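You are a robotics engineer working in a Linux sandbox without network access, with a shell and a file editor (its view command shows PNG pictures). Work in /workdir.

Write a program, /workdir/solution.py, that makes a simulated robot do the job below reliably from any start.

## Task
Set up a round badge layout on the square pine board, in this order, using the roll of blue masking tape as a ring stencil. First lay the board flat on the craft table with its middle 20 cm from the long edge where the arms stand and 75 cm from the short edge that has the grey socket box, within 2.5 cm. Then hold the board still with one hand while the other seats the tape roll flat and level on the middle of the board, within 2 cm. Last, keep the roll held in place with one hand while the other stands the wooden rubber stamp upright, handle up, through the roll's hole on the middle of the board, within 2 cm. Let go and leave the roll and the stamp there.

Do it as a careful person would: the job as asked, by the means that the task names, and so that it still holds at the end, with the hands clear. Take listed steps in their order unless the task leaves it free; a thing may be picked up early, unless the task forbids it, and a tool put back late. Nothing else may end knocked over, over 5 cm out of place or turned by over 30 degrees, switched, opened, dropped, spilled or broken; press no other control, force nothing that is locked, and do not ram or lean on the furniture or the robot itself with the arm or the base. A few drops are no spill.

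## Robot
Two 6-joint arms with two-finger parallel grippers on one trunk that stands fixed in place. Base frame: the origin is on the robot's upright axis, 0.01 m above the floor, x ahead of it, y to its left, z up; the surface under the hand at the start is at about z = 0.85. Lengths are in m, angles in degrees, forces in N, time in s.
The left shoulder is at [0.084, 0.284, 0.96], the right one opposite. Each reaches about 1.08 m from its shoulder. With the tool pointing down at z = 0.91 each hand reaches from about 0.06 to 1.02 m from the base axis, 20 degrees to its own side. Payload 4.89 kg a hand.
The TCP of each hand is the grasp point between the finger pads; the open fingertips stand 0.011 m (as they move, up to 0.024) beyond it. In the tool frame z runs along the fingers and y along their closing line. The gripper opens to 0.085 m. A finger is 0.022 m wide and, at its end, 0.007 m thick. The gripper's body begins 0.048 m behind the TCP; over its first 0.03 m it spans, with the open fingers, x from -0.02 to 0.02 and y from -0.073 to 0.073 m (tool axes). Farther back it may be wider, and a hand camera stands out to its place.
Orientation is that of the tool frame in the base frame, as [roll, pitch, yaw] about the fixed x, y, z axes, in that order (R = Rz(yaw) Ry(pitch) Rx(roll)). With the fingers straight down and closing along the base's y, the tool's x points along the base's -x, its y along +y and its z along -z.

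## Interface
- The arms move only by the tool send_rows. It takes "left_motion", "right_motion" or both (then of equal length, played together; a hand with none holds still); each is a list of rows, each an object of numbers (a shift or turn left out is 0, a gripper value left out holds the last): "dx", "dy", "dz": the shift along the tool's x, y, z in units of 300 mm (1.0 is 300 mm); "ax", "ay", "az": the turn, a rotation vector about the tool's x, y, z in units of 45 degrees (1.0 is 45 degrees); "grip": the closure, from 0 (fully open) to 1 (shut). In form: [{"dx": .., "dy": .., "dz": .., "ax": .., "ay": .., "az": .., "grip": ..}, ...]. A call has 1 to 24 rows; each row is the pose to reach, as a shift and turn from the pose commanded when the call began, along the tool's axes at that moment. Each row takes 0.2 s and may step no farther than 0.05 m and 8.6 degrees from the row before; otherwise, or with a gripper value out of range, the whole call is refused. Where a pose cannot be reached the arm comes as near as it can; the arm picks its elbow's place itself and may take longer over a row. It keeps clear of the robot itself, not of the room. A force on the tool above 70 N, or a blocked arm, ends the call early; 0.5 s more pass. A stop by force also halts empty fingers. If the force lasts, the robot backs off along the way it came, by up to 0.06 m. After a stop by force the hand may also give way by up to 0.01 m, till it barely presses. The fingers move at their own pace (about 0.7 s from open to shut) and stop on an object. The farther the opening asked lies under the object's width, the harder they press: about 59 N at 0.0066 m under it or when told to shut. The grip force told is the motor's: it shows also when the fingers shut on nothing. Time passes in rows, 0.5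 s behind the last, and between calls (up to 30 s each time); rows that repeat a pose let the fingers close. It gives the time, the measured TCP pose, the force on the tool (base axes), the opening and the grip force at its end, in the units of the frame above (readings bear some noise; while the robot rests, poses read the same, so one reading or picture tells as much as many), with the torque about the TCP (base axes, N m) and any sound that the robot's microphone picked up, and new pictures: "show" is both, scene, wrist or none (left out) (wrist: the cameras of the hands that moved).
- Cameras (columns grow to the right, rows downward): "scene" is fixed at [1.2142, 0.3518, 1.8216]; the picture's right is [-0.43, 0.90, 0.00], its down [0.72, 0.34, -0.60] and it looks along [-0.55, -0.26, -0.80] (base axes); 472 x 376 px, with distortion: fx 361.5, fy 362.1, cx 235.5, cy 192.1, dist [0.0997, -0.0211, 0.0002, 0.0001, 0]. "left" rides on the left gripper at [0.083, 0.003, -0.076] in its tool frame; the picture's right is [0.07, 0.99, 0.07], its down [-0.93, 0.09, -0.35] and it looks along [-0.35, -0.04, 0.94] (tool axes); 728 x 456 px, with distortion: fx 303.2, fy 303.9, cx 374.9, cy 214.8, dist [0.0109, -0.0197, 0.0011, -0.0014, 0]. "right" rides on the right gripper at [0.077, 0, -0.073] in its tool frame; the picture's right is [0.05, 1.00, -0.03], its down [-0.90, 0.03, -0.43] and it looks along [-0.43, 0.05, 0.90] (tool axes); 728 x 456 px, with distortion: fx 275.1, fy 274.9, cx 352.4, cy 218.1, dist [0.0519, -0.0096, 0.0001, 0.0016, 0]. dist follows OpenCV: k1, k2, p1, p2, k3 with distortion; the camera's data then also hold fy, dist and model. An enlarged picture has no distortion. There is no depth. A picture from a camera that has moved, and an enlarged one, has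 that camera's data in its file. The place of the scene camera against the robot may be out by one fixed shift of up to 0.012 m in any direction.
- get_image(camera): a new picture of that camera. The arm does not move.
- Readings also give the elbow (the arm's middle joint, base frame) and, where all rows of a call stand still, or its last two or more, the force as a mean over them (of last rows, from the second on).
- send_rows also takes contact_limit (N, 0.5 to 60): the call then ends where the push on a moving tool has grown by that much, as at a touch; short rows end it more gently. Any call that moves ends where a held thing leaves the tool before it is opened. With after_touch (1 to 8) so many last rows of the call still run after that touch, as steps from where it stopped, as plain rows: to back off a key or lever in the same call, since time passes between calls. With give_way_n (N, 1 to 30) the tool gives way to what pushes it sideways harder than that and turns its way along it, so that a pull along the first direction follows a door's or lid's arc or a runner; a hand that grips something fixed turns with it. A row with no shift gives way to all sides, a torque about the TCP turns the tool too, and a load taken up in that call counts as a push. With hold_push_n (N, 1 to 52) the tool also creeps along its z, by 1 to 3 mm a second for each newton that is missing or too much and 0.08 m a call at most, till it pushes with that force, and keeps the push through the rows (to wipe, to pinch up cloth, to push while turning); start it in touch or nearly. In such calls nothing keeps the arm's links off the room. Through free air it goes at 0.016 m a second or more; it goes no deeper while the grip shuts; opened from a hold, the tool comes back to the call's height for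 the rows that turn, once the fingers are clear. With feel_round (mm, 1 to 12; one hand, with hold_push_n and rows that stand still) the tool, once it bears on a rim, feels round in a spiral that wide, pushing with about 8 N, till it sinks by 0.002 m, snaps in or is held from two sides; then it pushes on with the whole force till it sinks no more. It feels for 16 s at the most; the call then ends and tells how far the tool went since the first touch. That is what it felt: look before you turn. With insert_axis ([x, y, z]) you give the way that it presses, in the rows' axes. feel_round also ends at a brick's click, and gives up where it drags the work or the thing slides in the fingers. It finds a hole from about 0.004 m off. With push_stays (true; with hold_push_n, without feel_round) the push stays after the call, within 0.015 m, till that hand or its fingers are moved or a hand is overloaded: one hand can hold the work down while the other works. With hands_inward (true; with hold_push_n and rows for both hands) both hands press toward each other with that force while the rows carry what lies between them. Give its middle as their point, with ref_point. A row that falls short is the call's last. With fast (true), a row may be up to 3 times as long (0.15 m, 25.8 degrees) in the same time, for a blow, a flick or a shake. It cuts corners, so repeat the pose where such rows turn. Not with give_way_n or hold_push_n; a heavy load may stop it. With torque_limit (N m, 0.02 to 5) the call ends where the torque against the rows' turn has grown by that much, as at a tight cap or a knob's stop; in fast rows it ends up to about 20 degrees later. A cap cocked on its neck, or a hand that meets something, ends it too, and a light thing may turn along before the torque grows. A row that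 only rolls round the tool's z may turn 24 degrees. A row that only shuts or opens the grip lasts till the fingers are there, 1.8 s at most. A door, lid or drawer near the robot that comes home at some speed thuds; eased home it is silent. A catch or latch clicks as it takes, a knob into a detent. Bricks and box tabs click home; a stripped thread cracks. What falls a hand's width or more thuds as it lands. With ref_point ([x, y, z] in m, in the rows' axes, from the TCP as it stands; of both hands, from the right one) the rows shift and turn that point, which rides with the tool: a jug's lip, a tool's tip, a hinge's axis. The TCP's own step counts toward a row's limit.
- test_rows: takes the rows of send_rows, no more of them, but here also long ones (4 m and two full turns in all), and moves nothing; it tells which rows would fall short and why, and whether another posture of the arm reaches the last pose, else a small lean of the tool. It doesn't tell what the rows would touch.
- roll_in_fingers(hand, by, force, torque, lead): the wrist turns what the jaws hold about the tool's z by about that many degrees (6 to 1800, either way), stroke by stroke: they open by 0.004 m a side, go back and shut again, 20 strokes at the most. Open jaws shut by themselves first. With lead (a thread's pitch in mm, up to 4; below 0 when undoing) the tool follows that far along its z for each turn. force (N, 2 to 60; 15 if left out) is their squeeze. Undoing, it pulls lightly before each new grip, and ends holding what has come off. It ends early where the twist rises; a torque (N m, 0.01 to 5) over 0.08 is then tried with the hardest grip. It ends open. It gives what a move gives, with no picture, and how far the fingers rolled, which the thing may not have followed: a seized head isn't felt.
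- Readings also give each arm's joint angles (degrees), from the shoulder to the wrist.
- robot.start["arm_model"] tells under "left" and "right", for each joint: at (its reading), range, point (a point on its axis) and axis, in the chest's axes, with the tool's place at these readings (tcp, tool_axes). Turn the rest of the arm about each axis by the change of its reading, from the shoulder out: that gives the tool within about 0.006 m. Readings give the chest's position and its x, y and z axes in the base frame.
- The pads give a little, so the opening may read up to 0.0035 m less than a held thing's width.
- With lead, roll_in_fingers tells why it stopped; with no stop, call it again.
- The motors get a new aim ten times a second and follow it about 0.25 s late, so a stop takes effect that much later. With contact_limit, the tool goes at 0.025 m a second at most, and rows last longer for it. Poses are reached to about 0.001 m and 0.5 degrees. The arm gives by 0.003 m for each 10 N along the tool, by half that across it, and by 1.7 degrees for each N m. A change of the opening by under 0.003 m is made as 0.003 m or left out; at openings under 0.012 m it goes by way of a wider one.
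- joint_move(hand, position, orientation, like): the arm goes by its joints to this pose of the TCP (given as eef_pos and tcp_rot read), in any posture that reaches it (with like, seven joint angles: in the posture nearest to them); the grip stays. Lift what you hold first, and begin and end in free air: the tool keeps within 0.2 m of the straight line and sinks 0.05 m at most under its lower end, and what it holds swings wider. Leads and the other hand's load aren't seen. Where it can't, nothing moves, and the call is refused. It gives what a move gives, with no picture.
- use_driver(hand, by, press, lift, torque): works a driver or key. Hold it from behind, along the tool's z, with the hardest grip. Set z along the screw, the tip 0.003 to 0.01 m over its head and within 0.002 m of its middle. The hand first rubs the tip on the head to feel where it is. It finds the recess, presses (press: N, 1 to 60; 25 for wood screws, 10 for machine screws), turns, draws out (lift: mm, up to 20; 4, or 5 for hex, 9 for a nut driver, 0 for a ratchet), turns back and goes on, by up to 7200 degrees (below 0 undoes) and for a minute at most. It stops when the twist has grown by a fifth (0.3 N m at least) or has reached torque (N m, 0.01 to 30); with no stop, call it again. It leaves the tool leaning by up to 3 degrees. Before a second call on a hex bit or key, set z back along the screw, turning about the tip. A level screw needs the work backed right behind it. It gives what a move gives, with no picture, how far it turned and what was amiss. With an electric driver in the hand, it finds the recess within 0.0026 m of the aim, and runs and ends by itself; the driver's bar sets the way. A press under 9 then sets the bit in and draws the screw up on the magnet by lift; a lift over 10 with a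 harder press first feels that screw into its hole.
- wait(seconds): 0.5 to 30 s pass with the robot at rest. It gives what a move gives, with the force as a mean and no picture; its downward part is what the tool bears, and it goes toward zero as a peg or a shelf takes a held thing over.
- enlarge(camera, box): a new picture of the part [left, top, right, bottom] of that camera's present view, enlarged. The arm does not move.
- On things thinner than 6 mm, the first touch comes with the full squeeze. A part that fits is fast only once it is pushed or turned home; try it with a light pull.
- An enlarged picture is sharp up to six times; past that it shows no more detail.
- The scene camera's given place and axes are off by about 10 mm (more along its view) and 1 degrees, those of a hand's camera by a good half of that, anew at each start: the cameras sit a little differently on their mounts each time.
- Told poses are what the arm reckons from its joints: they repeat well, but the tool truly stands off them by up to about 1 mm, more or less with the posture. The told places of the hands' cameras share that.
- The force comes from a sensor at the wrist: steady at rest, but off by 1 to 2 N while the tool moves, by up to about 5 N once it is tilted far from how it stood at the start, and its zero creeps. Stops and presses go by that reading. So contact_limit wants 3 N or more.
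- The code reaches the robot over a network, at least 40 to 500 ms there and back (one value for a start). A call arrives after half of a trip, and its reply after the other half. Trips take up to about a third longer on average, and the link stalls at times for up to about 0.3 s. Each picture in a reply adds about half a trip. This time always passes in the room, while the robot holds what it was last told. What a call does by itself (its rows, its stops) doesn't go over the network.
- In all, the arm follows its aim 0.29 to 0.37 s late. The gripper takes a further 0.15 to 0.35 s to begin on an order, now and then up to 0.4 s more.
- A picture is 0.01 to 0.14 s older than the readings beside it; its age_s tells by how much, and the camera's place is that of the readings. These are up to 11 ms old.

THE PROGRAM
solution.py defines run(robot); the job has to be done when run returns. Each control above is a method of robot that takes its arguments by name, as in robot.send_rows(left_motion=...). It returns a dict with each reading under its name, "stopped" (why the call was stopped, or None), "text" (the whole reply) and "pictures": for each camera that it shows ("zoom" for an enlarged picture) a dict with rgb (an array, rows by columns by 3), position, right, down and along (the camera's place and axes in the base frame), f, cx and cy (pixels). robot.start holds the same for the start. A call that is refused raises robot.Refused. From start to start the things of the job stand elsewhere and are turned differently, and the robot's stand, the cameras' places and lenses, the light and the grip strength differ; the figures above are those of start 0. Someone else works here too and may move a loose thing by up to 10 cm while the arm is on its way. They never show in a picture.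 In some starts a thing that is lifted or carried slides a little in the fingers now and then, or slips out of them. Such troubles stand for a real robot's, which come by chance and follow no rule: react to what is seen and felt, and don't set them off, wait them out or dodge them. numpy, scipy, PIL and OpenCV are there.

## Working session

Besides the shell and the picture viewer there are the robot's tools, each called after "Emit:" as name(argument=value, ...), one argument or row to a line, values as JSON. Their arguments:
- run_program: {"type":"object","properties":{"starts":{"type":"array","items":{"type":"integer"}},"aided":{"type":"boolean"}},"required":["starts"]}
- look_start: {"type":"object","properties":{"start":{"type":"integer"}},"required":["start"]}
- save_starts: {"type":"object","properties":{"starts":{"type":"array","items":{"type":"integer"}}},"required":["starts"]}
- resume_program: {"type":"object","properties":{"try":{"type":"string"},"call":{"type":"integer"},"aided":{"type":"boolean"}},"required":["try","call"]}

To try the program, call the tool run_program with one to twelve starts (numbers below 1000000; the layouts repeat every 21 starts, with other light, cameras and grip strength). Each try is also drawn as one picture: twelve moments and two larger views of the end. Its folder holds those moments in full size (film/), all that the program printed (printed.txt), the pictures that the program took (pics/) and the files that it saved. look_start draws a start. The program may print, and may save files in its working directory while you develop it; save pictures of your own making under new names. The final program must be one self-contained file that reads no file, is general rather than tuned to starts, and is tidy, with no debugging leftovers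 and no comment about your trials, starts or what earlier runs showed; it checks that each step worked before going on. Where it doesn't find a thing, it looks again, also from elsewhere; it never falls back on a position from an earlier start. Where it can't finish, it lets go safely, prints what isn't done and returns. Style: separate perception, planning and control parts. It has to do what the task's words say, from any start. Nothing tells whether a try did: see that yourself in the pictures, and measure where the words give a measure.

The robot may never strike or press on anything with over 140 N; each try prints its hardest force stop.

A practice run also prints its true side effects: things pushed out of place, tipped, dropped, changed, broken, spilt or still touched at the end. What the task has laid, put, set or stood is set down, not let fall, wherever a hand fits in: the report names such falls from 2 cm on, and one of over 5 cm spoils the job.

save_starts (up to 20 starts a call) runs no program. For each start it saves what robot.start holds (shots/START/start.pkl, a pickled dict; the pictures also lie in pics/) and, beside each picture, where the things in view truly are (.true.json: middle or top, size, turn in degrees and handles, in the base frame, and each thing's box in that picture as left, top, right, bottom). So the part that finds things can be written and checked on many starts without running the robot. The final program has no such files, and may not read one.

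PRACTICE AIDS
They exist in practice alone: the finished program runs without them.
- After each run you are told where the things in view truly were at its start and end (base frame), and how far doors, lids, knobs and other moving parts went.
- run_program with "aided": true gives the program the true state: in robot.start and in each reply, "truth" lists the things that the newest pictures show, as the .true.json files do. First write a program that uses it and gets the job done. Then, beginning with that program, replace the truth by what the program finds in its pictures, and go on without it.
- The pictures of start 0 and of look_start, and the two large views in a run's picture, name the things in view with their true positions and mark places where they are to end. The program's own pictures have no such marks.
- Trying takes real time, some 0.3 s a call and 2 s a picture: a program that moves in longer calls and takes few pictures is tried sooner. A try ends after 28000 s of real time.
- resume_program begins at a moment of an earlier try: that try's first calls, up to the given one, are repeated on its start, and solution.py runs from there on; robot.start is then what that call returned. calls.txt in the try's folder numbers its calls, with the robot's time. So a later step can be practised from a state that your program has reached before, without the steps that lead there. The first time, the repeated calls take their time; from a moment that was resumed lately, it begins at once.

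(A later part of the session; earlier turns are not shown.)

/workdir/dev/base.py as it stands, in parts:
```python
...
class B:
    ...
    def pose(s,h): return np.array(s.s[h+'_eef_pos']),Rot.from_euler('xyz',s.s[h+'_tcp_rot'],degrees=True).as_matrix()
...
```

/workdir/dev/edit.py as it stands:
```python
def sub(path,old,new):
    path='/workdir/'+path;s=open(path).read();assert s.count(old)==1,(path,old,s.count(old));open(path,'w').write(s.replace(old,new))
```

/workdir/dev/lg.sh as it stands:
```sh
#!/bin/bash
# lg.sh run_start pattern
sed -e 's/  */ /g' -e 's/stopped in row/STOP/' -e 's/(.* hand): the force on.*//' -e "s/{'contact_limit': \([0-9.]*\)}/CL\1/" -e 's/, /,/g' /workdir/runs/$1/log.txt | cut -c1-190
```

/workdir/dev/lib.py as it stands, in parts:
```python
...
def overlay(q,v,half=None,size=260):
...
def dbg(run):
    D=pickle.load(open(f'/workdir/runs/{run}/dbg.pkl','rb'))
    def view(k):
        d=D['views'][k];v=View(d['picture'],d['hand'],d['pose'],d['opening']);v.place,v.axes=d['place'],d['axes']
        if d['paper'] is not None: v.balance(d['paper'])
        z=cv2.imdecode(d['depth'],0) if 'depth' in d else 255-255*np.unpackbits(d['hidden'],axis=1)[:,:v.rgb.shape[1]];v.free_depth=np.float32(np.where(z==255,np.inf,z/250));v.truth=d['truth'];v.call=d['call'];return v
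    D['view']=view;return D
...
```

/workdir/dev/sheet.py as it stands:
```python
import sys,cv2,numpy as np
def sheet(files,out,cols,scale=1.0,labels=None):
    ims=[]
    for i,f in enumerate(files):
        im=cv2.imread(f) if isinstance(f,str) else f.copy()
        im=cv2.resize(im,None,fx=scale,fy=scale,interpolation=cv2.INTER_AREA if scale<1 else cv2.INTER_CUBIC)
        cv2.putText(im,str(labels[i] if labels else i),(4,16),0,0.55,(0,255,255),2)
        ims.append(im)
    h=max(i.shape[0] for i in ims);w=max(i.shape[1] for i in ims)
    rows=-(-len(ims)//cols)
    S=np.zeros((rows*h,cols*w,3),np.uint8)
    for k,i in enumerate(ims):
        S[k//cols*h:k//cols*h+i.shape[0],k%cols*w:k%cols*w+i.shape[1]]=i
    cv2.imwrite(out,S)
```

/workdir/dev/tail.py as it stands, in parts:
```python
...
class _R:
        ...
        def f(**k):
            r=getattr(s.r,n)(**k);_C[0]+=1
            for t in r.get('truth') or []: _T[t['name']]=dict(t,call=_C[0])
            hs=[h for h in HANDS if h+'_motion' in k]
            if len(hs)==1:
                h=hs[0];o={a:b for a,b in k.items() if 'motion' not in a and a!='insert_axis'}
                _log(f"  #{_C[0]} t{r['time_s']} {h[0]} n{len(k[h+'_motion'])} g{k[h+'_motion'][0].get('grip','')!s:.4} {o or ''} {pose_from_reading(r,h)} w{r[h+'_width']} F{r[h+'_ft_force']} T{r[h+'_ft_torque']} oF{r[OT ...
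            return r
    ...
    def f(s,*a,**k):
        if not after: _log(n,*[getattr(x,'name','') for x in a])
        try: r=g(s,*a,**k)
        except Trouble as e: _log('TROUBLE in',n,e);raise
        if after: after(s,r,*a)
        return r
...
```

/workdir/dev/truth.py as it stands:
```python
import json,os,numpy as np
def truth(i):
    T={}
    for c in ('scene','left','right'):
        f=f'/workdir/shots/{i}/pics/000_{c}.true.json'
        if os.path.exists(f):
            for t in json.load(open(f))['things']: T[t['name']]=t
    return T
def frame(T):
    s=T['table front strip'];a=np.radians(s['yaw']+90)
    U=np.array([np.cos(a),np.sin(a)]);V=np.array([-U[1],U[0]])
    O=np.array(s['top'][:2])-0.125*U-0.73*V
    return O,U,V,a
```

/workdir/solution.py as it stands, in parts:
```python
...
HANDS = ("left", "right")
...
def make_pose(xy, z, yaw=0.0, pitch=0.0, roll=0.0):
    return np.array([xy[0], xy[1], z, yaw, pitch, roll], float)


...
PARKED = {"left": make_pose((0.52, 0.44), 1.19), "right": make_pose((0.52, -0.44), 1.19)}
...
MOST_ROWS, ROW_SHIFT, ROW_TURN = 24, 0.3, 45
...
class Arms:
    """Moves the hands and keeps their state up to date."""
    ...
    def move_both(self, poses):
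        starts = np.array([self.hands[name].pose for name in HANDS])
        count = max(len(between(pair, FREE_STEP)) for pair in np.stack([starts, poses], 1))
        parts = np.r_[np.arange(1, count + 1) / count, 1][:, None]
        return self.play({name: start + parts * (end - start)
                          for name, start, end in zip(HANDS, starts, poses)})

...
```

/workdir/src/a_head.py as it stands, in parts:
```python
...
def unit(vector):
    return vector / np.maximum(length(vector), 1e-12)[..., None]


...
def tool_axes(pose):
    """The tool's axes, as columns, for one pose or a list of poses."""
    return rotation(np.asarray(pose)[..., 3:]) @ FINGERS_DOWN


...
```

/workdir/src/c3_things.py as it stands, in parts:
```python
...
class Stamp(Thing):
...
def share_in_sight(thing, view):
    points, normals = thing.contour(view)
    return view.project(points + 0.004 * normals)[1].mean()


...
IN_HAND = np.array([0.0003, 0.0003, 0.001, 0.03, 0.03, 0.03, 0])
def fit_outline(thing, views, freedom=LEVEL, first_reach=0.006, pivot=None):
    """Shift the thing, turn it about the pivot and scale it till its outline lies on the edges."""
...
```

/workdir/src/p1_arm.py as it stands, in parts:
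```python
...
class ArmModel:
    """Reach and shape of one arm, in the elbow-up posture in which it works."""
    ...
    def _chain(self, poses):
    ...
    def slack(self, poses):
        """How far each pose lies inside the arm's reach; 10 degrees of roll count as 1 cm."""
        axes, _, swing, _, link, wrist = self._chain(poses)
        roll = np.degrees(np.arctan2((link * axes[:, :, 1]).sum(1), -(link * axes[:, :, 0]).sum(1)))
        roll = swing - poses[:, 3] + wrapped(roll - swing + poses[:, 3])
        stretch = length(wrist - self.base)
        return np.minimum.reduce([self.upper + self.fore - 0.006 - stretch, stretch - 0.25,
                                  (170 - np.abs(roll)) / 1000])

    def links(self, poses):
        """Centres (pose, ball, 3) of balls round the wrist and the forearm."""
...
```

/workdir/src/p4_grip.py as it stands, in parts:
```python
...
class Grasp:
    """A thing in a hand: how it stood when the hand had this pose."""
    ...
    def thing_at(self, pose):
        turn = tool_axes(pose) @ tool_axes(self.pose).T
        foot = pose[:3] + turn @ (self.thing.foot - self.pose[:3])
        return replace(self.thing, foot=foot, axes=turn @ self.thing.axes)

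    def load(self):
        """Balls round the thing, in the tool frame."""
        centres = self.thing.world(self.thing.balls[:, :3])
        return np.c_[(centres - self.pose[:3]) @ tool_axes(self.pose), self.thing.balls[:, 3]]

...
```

Emit:
run_program(
  starts=[100,101,102,103,104,105,106,107],
  aided=true,
)

```text
start 100: the program ran to its end; ended at 465 s after 165 calls; force stops 0; side effects: none; picture: runs/017_start100/film.png
truly, at the start (base frame, m): square pine plaque middle [0.636, 0.289, 0.863], turned 4.0 degrees; table front strip top [0.672, 0.043, 0.857], turned -92.0 degrees; masking tape middle [0.771, -0.279, 0.87], turned 13.0 degrees; rubber stamp middle [0.612, -0.203, 0.896], turned -92.0 degrees; lid middle [0.913, 0.358, 0.963], turned 119.0 degrees; tea tin middle [0.913, 0.358, 0.913], turned 119.0 degrees; wide flat glue brush middle [0.943, 0.149, 0.863], turned 85.0 degrees
truly, at the end (base frame, m): square pine plaque middle [0.75, 0.061, 0.863], turned 35.0 degrees; table front strip top [0.672, 0.043, 0.857], turned -92.0 degrees; masking tape middle [0.755, -0.027, 0.882], turned 17.0 degrees; rubber stamp middle [0.612, -0.203, 0.896], turned -92.0 degrees
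truly, parts that move: heat tool switch slides from 0 (shut) to 9 (open) mm: 0 at the start, 0 to 0 on the way, 0 at the end
Setback: stopped in row 18 (right hand): the held thing left the tool; the commanded pose is now the measured one.
Setback: the board is not under the holding hand.
Setback: the board is not under the holding hand.
Setback: the board is not under the holding hand.
Setback: the board is not under the holding hand.
Setback: the board is not under the holding hand.
Setback: the board is not under the holding hand.
Setback: the board is not under the holding hand.
Setback: the board is not under the holding hand.
Setback: the board is not under the holding hand.
Not done: placing the tape roll, placing the stamp, because there were too many setbacks.

start 101: the program ran to its end; ended at 520 s after 181 calls; force stops 0; side effects: none; picture: runs/017_start101/film.png
truly, at the start (base frame, m): square pine plaque middle [0.81, 0.286, 0.872], turned -121.0 degrees; table front strip top [0.737, -0.054, 0.866], turned -93.0 degrees; masking tape middle [0.676, -0.467, 0.878], turned -86.0 degrees; rubber stamp middle [0.804, -0.52, 0.905], turned -78.0 degrees; ink bottle cap middle [0.815, -0.367, 0.99], turned -80.0 degrees; black ink bottle middle [0.815, -0.367, 0.93], turned -80.0 degrees
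truly, at the end (base frame, m): square pine plaque middle [0.808, -0.041, 0.872], turned -90.0 degrees; table front strip top [0.737, -0.054, 0.866], turned -93.0 degrees; masking tape middle [0.809, -0.04, 0.89], turned -86.0 degrees; rubber stamp middle [0.806, -0.043, 0.917], turned -143.0 degrees; ink bottle cap middle [0.815, -0.367, 0.99], turned -80.0 degrees; black ink bottle middle [0.815, -0.367, 0.93], turned -80.0 degrees
truly, parts that move: heat tool switch slides from 0 (shut) to 9 (open) mm: 0 at the start, 0 to 0 on the way, 0 at the end
Setback: stopped in row 23 (right hand): the held thing left the tool; the commanded pose is now the measured one.
Setback: stopped in row 16 (right hand): the held thing left the tool; the commanded pose is now the measured one.
Done: the board is on its mark, with the tape roll and the stamp on its middle.

start 102: the program ran to its end; ended at 646 s after 225 calls; force stops 0; side effects: none; picture: runs/017_start102/film.png
truly, at the start (base frame, m): square pine plaque middle [0.721, 0.126, 0.871], turned -100.0 degrees; table front strip top [0.695, -0.078, 0.865], turned -96.0 degrees; masking tape middle [0.673, -0.31, 0.877], turned -21.0 degrees; rubber stamp middle [0.569, -0.601, 0.904], turned -94.0 degrees
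truly, at the end (base frame, m): square pine plaque middle [0.772, -0.066, 0.871], turned -87.0 degrees; table front strip top [0.695, -0.078, 0.865], turned -96.0 degrees; masking tape middle [0.771, -0.067, 0.889], turned -21.0 degrees; rubber stamp middle [0.771, -0.068, 0.916], turned -40.0 degrees
truly, parts that move: heat tool switch slides from 0 (shut) to 9 (open) mm: 0 at the start, 0 to 0 on the way, 0 at the end
Setback: injected.
Setback: the right hand fell short.
Setback: stopped in row 14 (right hand): the held thing left the tool; the commanded pose is now the measured one.
Done: the board is on its mark, with the tape roll and the stamp on its middle.

start 103: the program ran to its end; ended at 427 s after 149 calls; force stops 0; side effects: none; picture: runs/017_start103/film.png
truly, at the start (base frame, m): square pine plaque middle [0.76, 0.29, 0.861], turned -40.0 degrees; table front strip top [0.754, 0.016, 0.855], turned -94.0 degrees; masking tape middle [0.709, -0.372, 0.867], turned -72.0 degrees; rubber stamp middle [0.714, -0.515, 0.894], turned -82.0 degrees; ink bottle cap middle [0.771, -0.173, 0.979], turned 120.0 degrees; black ink bottle middle [0.771, -0.173, 0.919], turned 120.0 degrees
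truly, at the end (base frame, m): square pine plaque middle [0.831, 0.029, 0.861], turned -17.0 degrees; table front strip top [0.754, 0.016, 0.855], turned -94.0 degrees; masking tape middle [0.831, 0.029, 0.879], turned -72.0 degrees; rubber stamp middle [0.83, 0.027, 0.906], turned -21.0 degrees; ink bottle cap middle [0.771, -0.173, 0.979], turned 120.0 degrees
truly, parts that move: heat tool switch slides from 0 (shut) to 9 (open) mm: 0 at the start, 0 to 0 on the way, 0 at the end
Setback: injected.
Done: the board is on its mark, with the tape roll and the stamp on its middle.

start 104: the program ran to its end; ended at 380 s after 151 calls; force stops 0; side effects: none; picture: runs/017_start104/film.png
truly, at the start (base frame, m): square pine plaque middle [0.726, 0.434, 0.872], turned 178.0 degrees; table front strip top [0.667, 0.04, 0.866], turned -91.0 degrees; masking tape middle [0.594, -0.316, 0.878], turned -39.0 degrees; rubber stamp middle [0.751, -0.409, 0.905], turned -97.0 degrees; glue bottle nozzle cap middle [0.759, -0.191, 1.068], turned 41.0 degrees; big white glue bottle middle [0.759, -0.191, 0.96], turned 41.0 degrees
truly, at the end (base frame, m): square pine plaque middle [0.742, 0.053, 0.872], turned 159.0 degrees; table front strip top [0.667, 0.04, 0.866], turned -91.0 degrees; masking tape middle [0.74, 0.052, 0.89], turned -39.0 degrees; rubber stamp middle [0.743, 0.053, 0.917], turned -25.0 degrees; lid middle [0.632, -0.623, 0.968], turned -178.0 degrees; tea tin middle [0.632, -0.623, 0.92], turned -178.0 degrees; glue bottle nozzle cap middle [0.759, -0.191, 1.068], turned 41.0 degrees; big white glue bottle middle [0.759, -0.191, 0.96], turned 41.0 degrees
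truly, parts that move: heat tool switch slides from 0 (shut) to 9 (open) mm: 0 at the start, 0 to 0 on the way, 0 at the end
Setback: injected.
Done: the board is on its mark, with the tape roll and the stamp on its middle.

start 105: the program ran to its end; ended at 546 s after 223 calls; force stops 0; side effects: stamp tipped; stamp on the floor; stamp was dropped, not set down; picture: runs/017_start105/film.png
truly, at the start (base frame, m): square pine plaque middle [0.699, 0.506, 0.856], turned -178.0 degrees; table front strip top [0.682, 0.07, 0.85], turned -85.0 degrees; masking tape middle [0.627, -0.156, 0.863], turned 164.0 degrees; rubber stamp middle [0.79, -0.175, 0.889], turned -97.0 degrees; wide flat glue brush middle [0.886, 0.19, 0.856], turned 62.0 degrees; short speckled paper offcut middle [0.906, 0.597, 0.85], its own corners [[0.956, 0.574, 0.85], [0.873, 0.62, 0.85], [0.855, 0.618, 0.85], [0.951, 0.564, 0.85]], 100% lying open; sanding sponge middle [1.003, 0.554, 0.863]
truly, at the end (base frame, m): square pine plaque middle [0.741, 0.096, 0.856], turned -173.0 degrees; table front strip top [0.682, 0.07, 0.85], turned -85.0 degrees; masking tape middle [0.742, 0.096, 0.875], turned 165.0 degrees; rubber stamp middle [1.088, -0.549, 0.006], turned 87.0 degrees
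Setback: injected.
Setback: the stamp slipped out of the fingers.
Setback: the stamp has turned in the fingers.
Setback: the stamp could not be gripped.
Setback: the stamp could not be gripped.
Setback: the left hand fell short.
Setback: the left hand fell short.
Setback: the left hand fell short.
Setback: the left hand fell short.
Setback: the left hand fell short.
Not done: placing the stamp, because there were too many setbacks.

start 106: the program ran to its end; ended at 387 s after 153 calls; force stops 0; side effects: none; picture: runs/017_start106/film.png
truly, at the start (base frame, m): square pine plaque middle [0.738, 0.362, 0.858], turned 164.0 degrees; table front strip top [0.747, 0.007, 0.852], turned -92.0 degrees; masking tape middle [0.751, -0.222, 0.865], turned 112.0 degrees; rubber stamp middle [0.755, -0.399, 0.891], turned -93.0 degrees
truly, at the end (base frame, m): square pine plaque middle [0.817, 0.018, 0.858], turned 170.0 degrees; table front strip top [0.747, 0.007, 0.852], turned -92.0 degrees; masking tape middle [0.817, 0.018, 0.877], turned 113.0 degrees; rubber stamp middle [0.815, 0.017, 0.903], turned -30.0 degrees
truly, parts that move: heat tool switch slides from 0 (shut) to 9 (open) mm: 0 at the start, 0 to 0 on the way, 0 at the end
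Setback: injected.
Done: the board is on its mark, with the tape roll and the stamp on its middle.

start 107: the program ran to its end; ended at 1145 s after 245 calls; force stops 0; side effects: stamp tipped; picture: runs/017_start107/film.png
truly, at the start (base frame, m): square pine plaque middle [0.726, 0.272, 0.873], turned 102.0 degrees; table front strip top [0.731, 0.052, 0.867], turned -89.0 degrees; masking tape middle [0.71, -0.248, 0.88], turned -101.0 degrees; rubber stamp middle [0.754, -0.443, 0.906], turned -70.0 degrees; dark blue felt squeegee middle [0.944, -0.215, 0.87], turned -126.0 degrees
truly, at the end (base frame, m): square pine plaque middle [0.806, 0.07, 0.873], turned 115.0 degrees; table front strip top [0.731, 0.052, 0.867], turned -89.0 degrees; masking tape middle [0.805, 0.069, 0.892], turned -101.0 degrees; rubber stamp middle [0.814, -0.054, 0.895], turned 84.0 degrees; glue bottle nozzle cap middle [0.914, 0.461, 1.07], turned -49.0 degrees
truly, parts that move: heat tool switch slides from 0 (shut) to 9 (open) mm: 0 at the start, 0 to 0 on the way, 0 at the end
Setback: injected.
Setback: the stamp was not found again.
Setback: the stamp was not found again.
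Setback: the stamp was not found again.
Setback: the tape roll is not under the holding hand.
Setback: the tape roll is not under the holding hand.
Setback: the stamp was not found again.
Setback: the tape roll is not under the holding hand.
Setback: the stamp was not found again.
Setback: the tape roll is not under the holding hand.
Not done: placing the stamp, because there were too many setbacks.
```

```bash
cd /workdir && cat > dev/ev.sh <<'EOF'
#!/bin/bash
# ev.sh run_start : events from the first trouble on
/workdir/dev/lg.sh $1 | awk '/left the t|INJECT|TROUBLE/{f=1} f' | grep -E '^(SEE|CONTRA.*True|TOUCH [-0-9]|INHAND|INJECT|TROUBLE|ROUTE cost [0-9.]* max ([5-9]|[0-9][0-9]))|left the t' | grep -vE 'SEE v[0-9]* board|TROUBLE in (stand_stamp|seat_roll|review)' | sed -e 's/ age 0//' -e 's/; the commanded.*//' -e 's/ T\[.*\] oF/ oF/' | cut -c1-130 | uniq
EOF
chmod +x dev/ev.sh; dev/ev.sh 017_start100 | head -9; echo; dev/ev.sh 017_start105 | grep -v 'SEE v[0-9]* tape' | head -50; echo; dev/ev.sh 017_start107 | grep -v 'SEE v[0-9]* tape' | grep -v 'NOT F' | head -12
```

```text
 #52 t125.6 r n21 g [ 0.716 0.007 0.925 -50.4 0. -0. ] w0.0 F[-0.1,-0.1,0.0] oF8.6 STOP 18 (right hand): the held thing left the t
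TROUBLE in set_down STOP 18 (right hand): the held thing left the tool
SEE v24 tape roll [ 0.754 -0.027 0.87 ] yaw 0 s0.998 q1.00 T0 err [-0.8 0. 0.3] 0d tilt 0
SEE v25 stamp [ 0.611 -0.203 0.858] yaw 88 s1.008 q0.93 T0 err [-0.6 0.3 1.3] 0d tilt 0
TOUCH -2.1
CONTRA v26 True board [0.75 0.061 0.858] yaw 35 s0.989 q0.90 T0 err [-0.1 -0.2 0.9] 0d tilt 0
SEE v28 tape roll [ 0.754 -0.027 0.87 ] yaw -0 s1.005 q1.00 T0 err [-0.6 -0.5 0.4] 0d tilt 0
SEE v29 stamp [ 0.611 -0.203 0.858] yaw 88 s1.008 q0.95 T0 err [-1. 0.4 1.3] 0d tilt 0
TOUCH -1.8

INJECT 0.059
SEE v32 stamp NOT FOUND
SEE v33 stamp NOT FOUND
SEE v33 stamp [0.735 0.001 0.879] yaw 7 s1.000 q0.91 T102 err [-49.8 137.7 -17.6] -76d tilt 0 age 58
SEE v34 stamp [ 0.734 -0.003 0.879] yaw 8 s0.994 q0.91 T102 err [-50.9 134.6 -17.5] -75d tilt 0 age 61
 #99 t239.6 l n5 g [ 0.742 -0.066 0.91 99.1 -21.7 -10. ] w0.0 F[-1.9,-0.7,-0.8] oF0.3 STOP 5 (left hand): the held thing left the 
TROUBLE in set_down the stamp slipped out of the fingers
SEE v38 stamp NOT FOUND
SEE v39 stamp NOT FOUND
SEE v39 stamp [ 0.739 -0.001 0.878] yaw 8 s1.000 q0.95 T100 err [-0.1 2.1 1.9] -1d tilt 99 age 4
SEE v40 stamp [ 0.738 -0.001 0.878] yaw 9 s0.998 q0.92 T100 err [-0.2 2.1 1.9] -0d tilt 99 age 6
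TROUBLE in set_down the stamp has turned in the fingers
TOUCH 0.1
SEE v45 stamp NOT FOUND
SEE v46 stamp NOT FOUND
SEE v46 stamp [0.736 0.001 0.874] yaw 10 s1.000 q0.93 T95 err [-0.2 3.7 4.7] -1d tilt 89 age 4
SEE v47 stamp NOT FOUND
SEE v48 stamp [0.735 0.001 0.874] yaw 12 s0.998 q0.92 T95 err [0.2 3.7 4.7] 1d tilt 89 age 5
SEE v49 stamp NOT FOUND
SEE v50 stamp [0.735 0. 0.874] yaw 12 s0.997 q0.94 T95 err [-0.1 3.5 4.8] 1d tilt 89 age 9
SEE v51 stamp NOT FOUND
SEE v52 stamp [0.735 0.001 0.874] yaw 12 s0.998 q0.95 T95 err [0. 3.7 4.7] 1d tilt 89 age 13
SEE v53 stamp NOT FOUND
SEE v54 stamp [0.735 0. 0.874] yaw 12 s0.995 q0.95 T95 err [0.2 3.6 4.8] 1d tilt 89 age 17
SEE v55 stamp NOT FOUND
SEE v56 stamp [0.735 0. 0.874] yaw 12 s0.997 q0.95 T95 err [0.2 3.5 4.8] 1d tilt 89 age 21
SEE v57 stamp NOT FOUND
SEE v58 stamp [0.735 0. 0.874] yaw 12 s0.996 q0.94 T95 err [0.1 3.3 4.8] 1d tilt 89 age 25
TROUBLE in take the stamp could not be gripped
SEE v61 stamp [0.735 0. 0.874] yaw 12 s0.995 q0.94 T95 err [0.3 3.6 4.8] 1d tilt 89 age 31
SEE v62 stamp NOT FOUND
SEE v63 stamp [0.735 0.001 0.874] yaw 12 s0.995 q0.94 T95 err [-0. 3.6 4.8] 1d tilt 89 age 35
SEE v64 stamp NOT FOUND
SEE v65 stamp [0.735 0. 0.874] yaw 12 s0.995 q0.96 T95 err [0.1 3.6 4.8] 1d tilt 89 age 39
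SEE v66 stamp NOT FOUND
SEE v67 stamp [0.736 0.001 0.874] yaw 12 s0.999 q0.92 T95 err [0.3 3.6 4.7] 1d tilt 89 age 43
SEE v68 stamp NOT FOUND
SEE v69 stamp [0.735 0. 0.874] yaw 12 s0.996 q0.95 T95 err [0.2 3.6 4.8] 1d tilt 89 age 47
SEE v70 stamp NOT FOUND
SEE v71 stamp [0.736 0. 0.874] yaw 12 s0.995 q0.92 T95 err [0.3 3.5 4.8] 1d tilt 89 age 51
SEE v72 stamp NOT FOUND
SEE v73 stamp [0.735 0.001 0.874] yaw 12 s0.994 q0.95 T95 err [0. 3.7 4.8] 1d tilt 89 age 55
TROUBLE in take the stamp could not be gripped
SEE v76 stamp [0.736 0.001 0.874] yaw 12 s0.995 q0.92 T95 err [0.3 4. 4.8] 1d tilt 89 age 61
SEE v77 stamp NOT FOUND
SEE v78 stamp [0.735 0.001 0.874] yaw 12 s0.997 q0.95 T95 err [0.2 3.6 4.8] 1d tilt 89 age 65
SEE v79 stamp NOT FOUND
SEE v80 stamp [0.735 0.001 0.874] yaw 12 s0.996 q0.94 T95 err [-0. 3.6 4.8] 1d tilt 89 age 69
SEE v81 stamp [ 0.731 -0.001 0.874] yaw 15 s1.039 q0.76 T95 err [-1.8 1.5 4.6] 4d tilt 89 age 71
ROUTE cost 0.0 max 903.9 end 903.9

INJECT 0.055
TROUBLE in locate the stamp was not found again
TROUBLE in locate the stamp was not found again
SEE v46 stamp [0.803 0.059 0.88 ] yaw 102 s1.005 q0.75 T0 err [ -9.7 114. 24.6] 18d tilt 121
TOUCH -2.4
TROUBLE in locate the stamp was not found again
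TROUBLE in take the stamp was not found again
SEE v61 stamp [0.8 0.158 0.88 ] yaw 26 s0.981 q0.78 T0 err [-13.8 212.7 23.6] -58d tilt 121
TOUCH 14.6
SEE v65 stamp [0.85 0.159 0.88 ] yaw 113 s1.005 q0.75 T0 err [ 36.3 212.6 24.6] 29d tilt 121
TOUCH 14.2
TROUBLE in locate the stamp was not found again
```

```bash
cd /workdir && cat >> dev/lib.py <<'EOF'
def show(items,size=300,cols=6):
    """items: (run, view, kind, [half]) -> crop with the scene's thing at that time"""
    ims=[];C={}
    for r,k,n,*half in items:
        D=C.setdefault(r,None) or dbg(r);C[r]=D;U=[u for u in D['updates'] if u[1]==n and u[0]<=k];G=[g for g in D['grasps'] if g[0] in (k,k-1) and g[1]==n]
        q=globals()[n](**(G[0][2] if G and not any(u[0]==k for u in U) else U[-1][3]));v=D['view'](k)
        ims.append(overlay(q,v,size=size,half=half[0] if half else None))
    sheet(ims,'/workdir/view/a.png',cols,1,[f'{i[0][9:]}:{i[1]}' for i in items])
EOF
cat > dev/t.py <<'EOF'
from lib import *
show([('017_start100',26,'Board',330)]+[('017_start105',k,'Stamp',130) for k in (34,35,41,42,47)]+[('017_start105',81,'Stamp',130)]+[('017_start107',k,'Stamp',130) for k in (33,34,35,46,61)])
EOF
python dev/t.py;  dev/lg.sh 017_start105 | grep -A12 -E 'SEE v34|SEE v81' | cut -c1-170;  dev/lg.sh 017_start105 | grep -A12 -E 'SEE v40' | cut -c1-170
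```

```text
SEE v34 stamp [ 0.734 -0.003 0.879] yaw 8 s0.994 q0.91 T102 err [-50.9 134.6 -17.5] -75d tilt 0 age 61
 #96 t235.8 l n18 g CL4.5 [ 0.742 -0.066 0.88 99.1 -21.6 -10. ] w0.0583 F[-1.6,-0.6,-0.2] T[0.11,-0.23,-0.07] oF0.1 
TOUCH None
CONTRA v35 False stamp [ 0.734 -0.003 0.879] yaw 8 s0.994 q0.91 T102 err [-50.9 134.6 -17.5] -75d tilt 0 age 63
 #98 t238.0 l n3 g1.0 [ 0.742 -0.066 0.88 99.1 -21.7 -10. ] w0.0313 F[-1.5,-0.5,2.1] T[0.15,-0.3,-0.08] oF0.3 
set_down left stamp 
 #99 t239.6 l n5 g [ 0.742 -0.066 0.91 99.1 -21.7 -10. ] w0.0 F[-1.9,-0.7,-0.8] T[0.16,-0.29,-0.09] oF0.3 STOP 5 (left hand): the held thing left the tool; the commanded 
TROUBLE in set_down the stamp slipped out of the fingers
 #100 t241.8 l n3 g0.31 [ 0.742 -0.066 0.91 99.1 -21.7 -10. ] w0.058 F[-1.8,-0.5,-0.9] T[0.14,-0.27,-0.09] oF0.4 
 #101 t244.2 l n8 g [ 0.742 -0.066 0.975 99.1 -21.7 -10. ] w0.058 F[-2.0,-0.4,-0.9] T[0.11,-0.3,-0.09] oF0.2 
TROUBLE in stand_stamp the stamp slipped out of the fingers
review
park right
--
SEE v81 stamp [ 0.731 -0.001 0.874] yaw 15 s1.039 q0.76 T95 err [-1.8 1.5 4.6] 4d tilt 89 age 71
 #206 t495.0 l n18 g CL4.5 [ 0.747 -0.065 0.879 103.6 -14.4 -8.1 ] w0.058 F[-0.9,-1.1,0.5] T[0.15,-0.13,0.0] oF0.5 
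TOUCH None
CONTRA v82 False stamp [ 0.731 -0.001 0.874] yaw 15 s1.039 q0.76 T95 err [-1.8 1.5 4.6] 4d tilt 89 age 73
 #208 t497.3 l n3 g1.0 [ 0.747 -0.065 0.879 103.6 -14.4 -8.1 ] w0.0313 F[-0.4,-1.3,0.6] T[0.17,-0.08,0.01] oF0.4 
set_down left stamp 
 #209 t499.1 l n5 g [ 0.747 -0.064 0.909 103.6 -14.4 -8.1 ] w0.0313 F[-1.2,-0.5,-1.1] T[0.09,-0.2,-0.03] oF0.4 
ROUTE cost 0.0 max 903.9 end 903.9
 #210 t505.9 l n24 g [ 0.562 0.059 1.051 52.9 -24.4 -9.9 ] w0.0313 F[-1.8,-1.4,-1.0] T[0.19,-0.28,0.05] oF0.4 
 #211 t511.4 l n24 g [ 0.559 0.082 1.054 -75.6 -12.3 -12.6 ] w0.0313 F[0.5,-0.9,0.0] T[0.15,0.07,-0.04] oF0.3 
 #212 t517.0 l n24 g [ 0.69 -0.105 0.973 -154.3 44.1 -17.1 ] w0.0313 F[-3.6,-0.9,-1.0] T[0.15,-0.42,-0.18] oF0.3 
 #213 t520.2 l n14 g [ 0.715 -0.145 0.957 -145.8 73.8 -17. ] w0.0313 F[-3.9,-1.5,-2.0] T[0.25,-0.27,-0.23] oF0.2 
TROUBLE in set_down the left hand fell short
SEE v40 stamp [ 0.738 -0.001 0.878] yaw 9 s0.998 q0.92 T100 err [-0.2 2.1 1.9] -0d tilt 99 age 6
 #113 t292.6 r n18 g CL4.5 [ 0.749 -0.066 0.875 -82.2 50.6 -0.4 ] w0.0583 F[1.2,0.0,0.8] T[-0.04,0.01,0.07] oF0.0 
TOUCH None
CONTRA v41 False stamp [ 0.738 -0.001 0.878] yaw 9 s0.998 q0.92 T100 err [-0.2 2.1 1.9] -0d tilt 99 age 8
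 #115 t294.8 r n3 g1.0 [ 0.749 -0.066 0.875 -82.2 50.6 -0.4 ] w0.0302 F[1.5,-0.2,1.0] T[-0.02,0.03,0.07] oF-0.2 
set_down right stamp 
 #116 t296.6 r n5 g [ 0.748 -0.066 0.905 -82.2 50.5 -0.4 ] w0.0313 F[1.5,0.2,-0.2] T[-0.04,0.02,0.09] oF-0.3 
 #117 t302.1 r n23 g [ 0.722 -0.129 0.958 -79.7 -50.1 1.1 ] w0.0313 F[-1.9,-0.4,-0.2] T[0.08,-0.13,0.26] oF0.2 
TROUBLE in set_down the stamp has turned in the fingers
 #119 t307.4 r n21 g [ 0.748 -0.067 0.918 -82.2 50.7 -0.5 ] w0.0313 F[1.1,-0.2,0.3] T[-0.07,0.01,0.05] oF-0.2 
 #120 t311.3 r n24 g CL4.5 [ 0.748 -0.067 0.875 -82.3 50.8 -0.6 ] w0.031 F[1.6,0.5,2.0] T[-0.07,0.05,0.07] oF-0.2 STOP 17 
TOUCH 0.1
 #121 t313.4 r n3 g0.31 [ 0.748 -0.067 0.875 -82.3 50.8 -0.6 ] w0.058 F[1.7,0.2,1.0] T[-0.1,0.06,0.12] oF-0.4 
```

View /workdir/view/a.png

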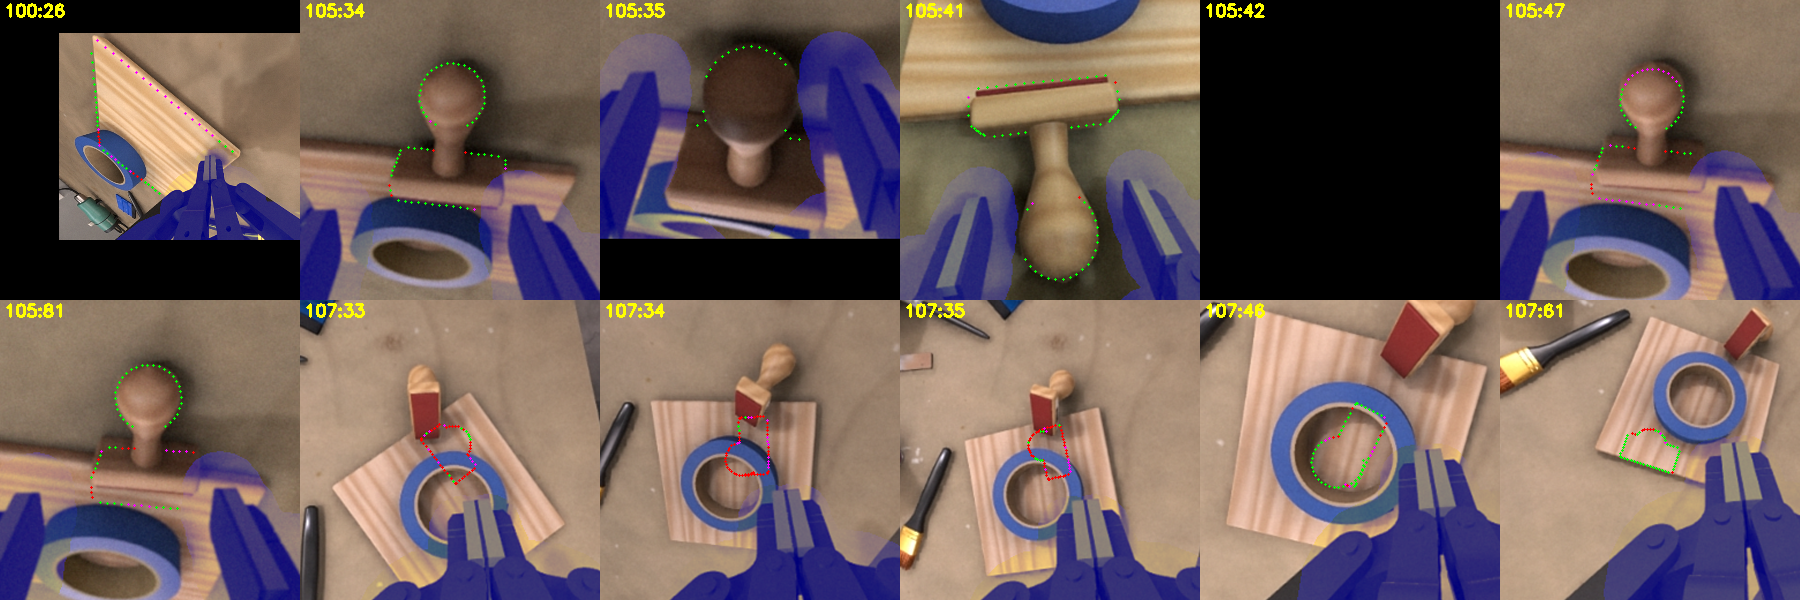

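```bash
cd /workdir && dev/lg.sh 017_start105 | awk '/#213/{f=1} f' | head -22 | cut -c1-140; grep -nE '^ *21[0-9]\b' runs/017_start105/calls.txt | cut -c1-250 | head -5; dev/lg.sh 017_start102 | grep -B7 -A3 -m1 'fell short' | cut -c1-140;  dev/lg.sh 016_start10 | grep -B3 -A3 -m1 'fell short' | cut -c1-140
cat > dev/t.py <<'EOF'
from lib import *
D=dbg('017_start105');q=Stamp(**[u for u in D['updates'] if u[0]==40][-1][3]);v=D['view'](42);g=Grasp(q,D['view'](41).pose);e=g.thing_at(v.pose)
pads=v.pose[:3]+.008*tool_axes(v.pose)[:,2];F=[fit_outline(e,[v],IN_HAND,r,pads) for r in (.005,.012,.025)]
print(share_in_sight(e,v),[(f.support,f.tilt) for f in F])
sheet([overlay(x,v,half=170,size=340) for x in [e]+F],'/workdir/view/a.png',4,1)
EOF
python dev/t.py
```

```text
 #213 t520.2 l n14 g [ 0.715 -0.145 0.957 -145.8 73.8 -17. ] w0.0313 F[-3.9,-1.5,-2.0] T[0.25,-0.27,-0.23] oF0.2 
TROUBLE in set_down the left hand fell short
ROUTE cost 8.4 max 8.4 end 0.0
 #214 t524.6 l n24 g [ 0.408 -0.074 0.968 -163.6 71.8 -17. ] w0.031 F[-3.2,-1.5,-2.3] T[0.21,-0.34,-0.02] oF1.0 
 #215 t525.8 l n24 g CL4.5 [ 0.408 -0.074 0.966 -163.6 71.8 -17. ] w0.031 F[-3.4,-1.2,-1.9] T[0.17,-0.3,-0.06] oF0.9 
TOUCH 87.7
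 #216 t528.0 l n3 g0.31 [ 0.408 -0.074 0.966 -163.6 71.8 -17. ] w0.0583 F[-3.2,-1.0,-1.2] T[0.15,-0.26,-0.06] oF0.8 
 #217 t530.4 l n8 g [ 0.408 -0.074 1.031 -163.6 71.8 -17. ] w0.0583 F[-3.3,-1.4,-2.0] T[0.21,-0.34,-0.05] oF0.8 
TROUBLE in stand_stamp the left hand fell short
review
park right
locate left board
 #218 t531.8 l n17 g [ 0.43 -0.062 1.033 -162.8 67.8 -16.2 ] w0.0583 F[-3.7,-1.7,-1.0] T[0.16,-0.3,-0.04] oF0.6 
TROUBLE in locate the left hand fell short
TROUBLE in review the left hand fell short
review
park right
locate left board
 #219 t533.1 l n17 g [ 0.429 -0.063 1.033 -162.9 67.8 -16.2 ] w0.0583 F[-3.6,-1.5,-1.4] T[0.17,-0.33,-0.05] oF0.9 
TROUBLE in locate the left hand fell short
TROUBLE in review the left hand fell short
review
210:210 505.9 s send_rows
211:211 511.4 s send_rows
212:212 517.0 s send_rows
213:213 520.2 s send_rows
214:214 524.6 s send_rows
CONTRA v44 False stamp [ 0.704 -0.148 0.895] yaw -69 s1.012 q0.94 T103 err [1.6 1.2 0.4] -0d tilt 105 age 0
 #132 t330.6 r n3 g1.0 [ 0.643 -0.172 0.894 20.9 -23.5 0.7 ] w0.0311 F[-0.1,0.0,3.0] T[0.01,-0.1,-0.03] oF7.9 
set_down right stamp 
 #133 t332.5 r n5 g [ 0.643 -0.171 0.923 20.9 -23.4 0.7 ] w0.0311 F[-0.6,0.2,-0.5] T[-0.04,-0.1,-0.03] oF8.1 
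ROUTE cost 0.0 max 3.0 end 3.0
 #134 t339.7 r n24 g [ 0.748 -0.119 1.002 -28.1 28. 1.2 ] w0.0311 F[-0.4,-0.1,0.7] T[-0.03,-0.07,0.03] oF8.4 
 #135 t344.1 r n18 g [ 0.774 -0.08 0.983 -68.6 79.6 3.2 ] w0.0311 F[-0.7,-0.7,1.1] T[-0.2,-0.13,-0.05] oF7.8 
TROUBLE in set_down the right hand fell short
 #136 t349.8 r n24 g [ 0.769 -0.136 1.137 -74.9 52. 2.5 ] w0.0311 F[0.1,0.7,0.8] T[-0.2,-0.06,0.07] oF7.8 
 #137 t355.4 r n24 g [ 0.584 -0.117 1.081 15.8 2.4 1.1 ] w0.0311 F[-0.3,0.0,-1.1] T[0.02,-0.01,0.02] oF7.7 
 #138 t361.1 r n24 g [ 0.61 -0.156 0.979 32.7 -25.7 0.9 ] w0.0311 F[-0.1,0.7,0.7] T[-0.18,0.02,-0.03] oF8.4 
SEE v44 stamp NOT FOUND
SEE v44 stamp NOT FOUND
 #131 t334.6 r n18 g [ 0.581 0.082 1.084 134.9 39.9 -19.9 ] w0.0585 F[-0.7,-2.0,0.0] T[0.17,-0.04,0.29] oF7.9 
TROUBLE in locate the right hand fell short
 #132 t336.2 l n4 g [ 0.772 0.066 0.935 -29.8 -0.1 -12. ] w0.0 F[-0.3,0.9,-0.3] T[-0.1,-0.04,0.02] oF0.3 
TROUBLE in stand_stamp the right hand fell short
review
0.6756756756756757 [(np.float64(0.32653061224489793), np.float64(3.482762082853029)), (np.float64(0.11904761904761904), np.float64(5.553276171959628)), (0.0, np.float64(0.2740430451486653))]
```

View /workdir/view/a.png

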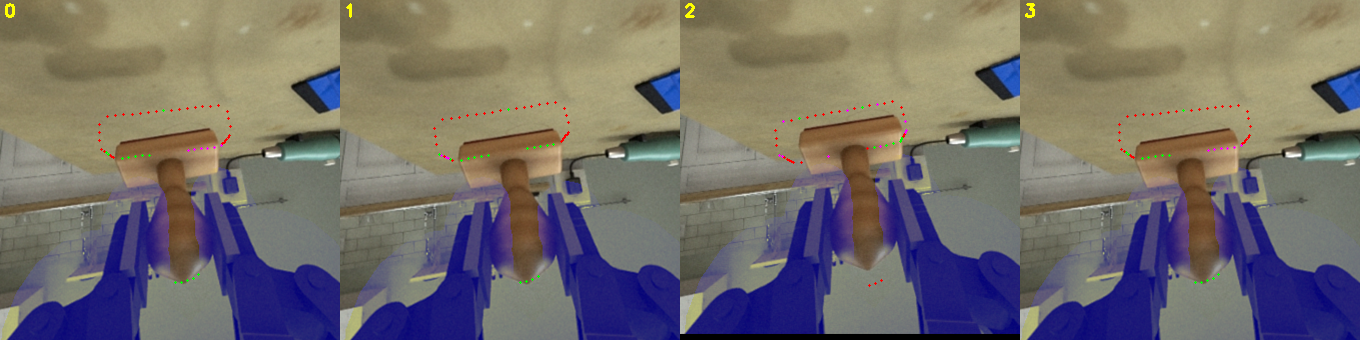

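```bash
cd /workdir
python - <<'EOF'
import sys;sys.path.insert(0,'dev')
from edit import sub
sub('src/p1_arm.py','''        axes, _, swing, _, link, wrist = self._chain(poses)
''','''        axes, _, swing, across, link, wrist = self._chain(poses)
        sideways = np.degrees(np.arcsin((axes[:, :, 2] * across).sum(1)))
''')
sub('src/p1_arm.py','(170 - np.abs(roll)) / 1000])','(170 - np.abs(roll)) / 1000, (56 - np.abs(sideways)) / 1000])')
sub('src/p1_arm.py','10 degrees of roll count as 1 cm','10 degrees at the wrist count as 1 cm')
EOF
cat src/*.py > solution.py; cat >> solution.py <<'EOF'

def run(robot):
    import pickle
    arms=Arms(robot);arms.move_both([make_pose(arms.hands[n].pose,1.2) for n in HANDS]);arms.move_both([PARKED[n] for n in HANDS])
    rng=np.random.default_rng(1);R=[]
    while len(R)<500:
        h=arms.hands[HANDS[len(R)%2]];sg=1 if h.name=='left' else -1
        goal=np.array([rng.uniform(.5,.95),sg*rng.uniform(-.2,.6),rng.uniform(.9,1.15),rng.uniform(-200,200),rng.uniform(-80,80),rng.uniform(-20,20)])
        path=h.pose+np.linspace(0,1,25)[1:,None]*(goal-h.pose)
        if h.arm.slack(path).min()<.004: continue
        sh=(path[:,:3]-h.pose[:3])@tool_axes(h.pose)/ROW_SHIFT;tu=Rotation.from_matrix(tool_axes(h.pose).T@tool_axes(path)).as_rotvec(degrees=True)/ROW_TURN
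        try: r=robot.test_rows(**{h.name+'_motion':[dict(zip(("dx","dy","dz","ax","ay","az"),row)) for row in np.c_[sh,tu].tolist()]})
        except robot.Refused as e: r={'text':'REFUSED '+str(e)}
        R.append((h.name,path,r))
    pickle.dump(R,open('probe.pkl','wb'))
EOF
```

```text
(no output)
```

Emit:
run_program(
  starts=[0],
  aided=true,
)

```text
start 0: the program ran to its end; ended at 27 s after 502 calls; force stops 0; side effects: none; picture: runs/018_start0/film.png
truly, at the start (base frame, m): square pine plaque middle [0.699, 0.506, 0.856], turned -178.0 degrees; table front strip top [0.682, 0.07, 0.85], turned -85.0 degrees; masking tape middle [0.627, -0.156, 0.863], turned 164.0 degrees; rubber stamp middle [0.79, -0.175, 0.889], turned -97.0 degrees; wide flat glue brush middle [0.886, 0.19, 0.856], turned 62.0 degrees; short speckled paper offcut middle [0.906, 0.597, 0.85], its own corners [[0.956, 0.574, 0.85], [0.873, 0.62, 0.85], [0.855, 0.618, 0.85], [0.951, 0.564, 0.85]], 100% lying open
truly, at the end (base frame, m): square pine plaque middle [0.699, 0.506, 0.856], turned -178.0 degrees; table front strip top [0.682, 0.07, 0.85], turned -85.0 degrees; masking tape middle [0.627, -0.156, 0.863], turned 164.0 degrees; rubber stamp middle [0.79, -0.175, 0.889], turned -97.0 degrees
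```

```bash
cd /workdir && cat > dev/t.py <<'EOF'
from lib import *
import re,collections
R=pickle.load(open(sorted(glob.glob('/workdir/runs/*/probe.pkl'))[-1],'rb'))
C=collections.Counter(re.sub(r'-?[\d.]+','#',r['text'])[:260] for _,_,r in R)
for k,v in C.most_common(8): print(v,k)
print(R[0][2].keys())
EOF
python dev/t.py
```

```text
495 every row is in reach
3 right hand would fall short: row # (row #: joint # at its end (# is at the shoulder); short by # m and # degrees; another posture of the arm reaches the last pose)
1 right hand would fall short: row #, # (row #: joint # at its end (# is at the shoulder); short by # m and # degrees; another posture of the arm reaches the last pose)
1 left hand would fall short: row # (row #: joint # at its end (# is at the shoulder); short by # m and # degrees; another posture of the arm reaches the last pose)
dict_keys(['stopped', 'text', 'every row is in reach', 'truth', 'pictures'])
```

```bash
cd /workdir && cat > dev/t.py <<'EOF'
from lib import *
R=pickle.load(open(sorted(glob.glob('/workdir/runs/*/probe.pkl'))[-1],'rb'))
st=pickle.load(open('/workdir/shots/0/start.pkl','rb'));A={h:ArmModel(st,h) for h in HANDS}
for h in HANDS: print(st['arm_model'][h]['range'],st['arm_model'][h]['at'])
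def j(a,p):
    axes,top,swing,across,link,wrist=a._chain(p);L=a.links(p);f=unit(L[:,-2]-L[:,-1])
    return np.degrees(np.arctan2((np.cross(f,link)*across).sum(1),(f*link).sum(1))),np.degrees(np.arcsin((axes[:,:,2]*across).sum(1))),swing
ok=[]
for h,p,r in R:
    x=j(A[h],p)
    if 'every' not in r['text']: print(h,p[-1].round(2),[round(v[-1]) for v in x],r['text'][22:130])
    else: ok.append([v[-1] for v in x])
print(np.min(ok,0),np.max(ok,0))
for h,p in (('left',[0.408,-0.074,0.968,-163.6,71.8,-17.]),('left',[0.43,-0.062,1.033,-162.8,67.8,-16.2]),('right',[0.581,0.082,1.084,134.9,39.9,-19.9])):
    p=np.array([p]);print(j(A[h],p),A[h].slack(p))
EOF
python dev/t.py
```

```text
[[-170.0, 170.0], [-95.0, 112.0], [0.0, 0.0], [2.0, 164.0], [-66.0, 273.0], [-170.0, 170.0], [-175.0, 175.0]] [-10.24, 4.82, 0.0, 97.69, 102.44, 89.91, -10.15]
[[-170.0, 170.0], [-95.0, 112.0], [0.0, 0.0], [2.0, 164.0], [-66.0, 273.0], [-170.0, 170.0], [-175.0, 175.0]] [16.6, 7.13, 0.0, 82.66, 89.77, 90.0, 16.56]
right [  0.69  -0.02   1.06 178.39  48.69  -8.59] [-80, -12, 26] short: row 24 (row 24: joint 6 at its end (1 is at the shoulder); short by 0.002 m and 22.0 degrees; another
right [   0.71   -0.44    1.06 -183.64   -2.96  -12.56] [0, 11, -18] short: row 24 (row 24: joint 6 at its end (1 is at the shoulder); short by 0.002 m and 19.0 degrees; another
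right [  0.76   0.14   0.92 188.31  49.38   6.91] [-74, -28, 37] short: row 24 (row 24: joint 3 at its end (1 is at the shoulder); short by 0.022 m and 255.0 degrees; anothe
right [  0.58   0.11   1.11 184.4   37.48 -17.08] [-61, -3, 36] short: row 23, 24 (row 23: joint 6 at its end (1 is at the shoulder); short by 0.003 m and 34.0 degrees; ano
left [  0.87   0.59   0.94 176.16  59.9   -7.81] [-108, -18, 26] hort: row 24 (row 24: joint 6 at its end (1 is at the shoulder); short by 0.002 m and 21.0 degrees; another 
[-143.6798  -51.7199  -50.8842] [78.7608 51.3682 49.5008]
(array([-13.2445]), array([70.8881]), array([-63.8386])) [-0.0149]
(array([-15.8586]), array([68.0201]), array([-61.0348])) [-0.012]
(array([-44.4655]), array([-37.0858]), array([44.877])) [0.0189]
```

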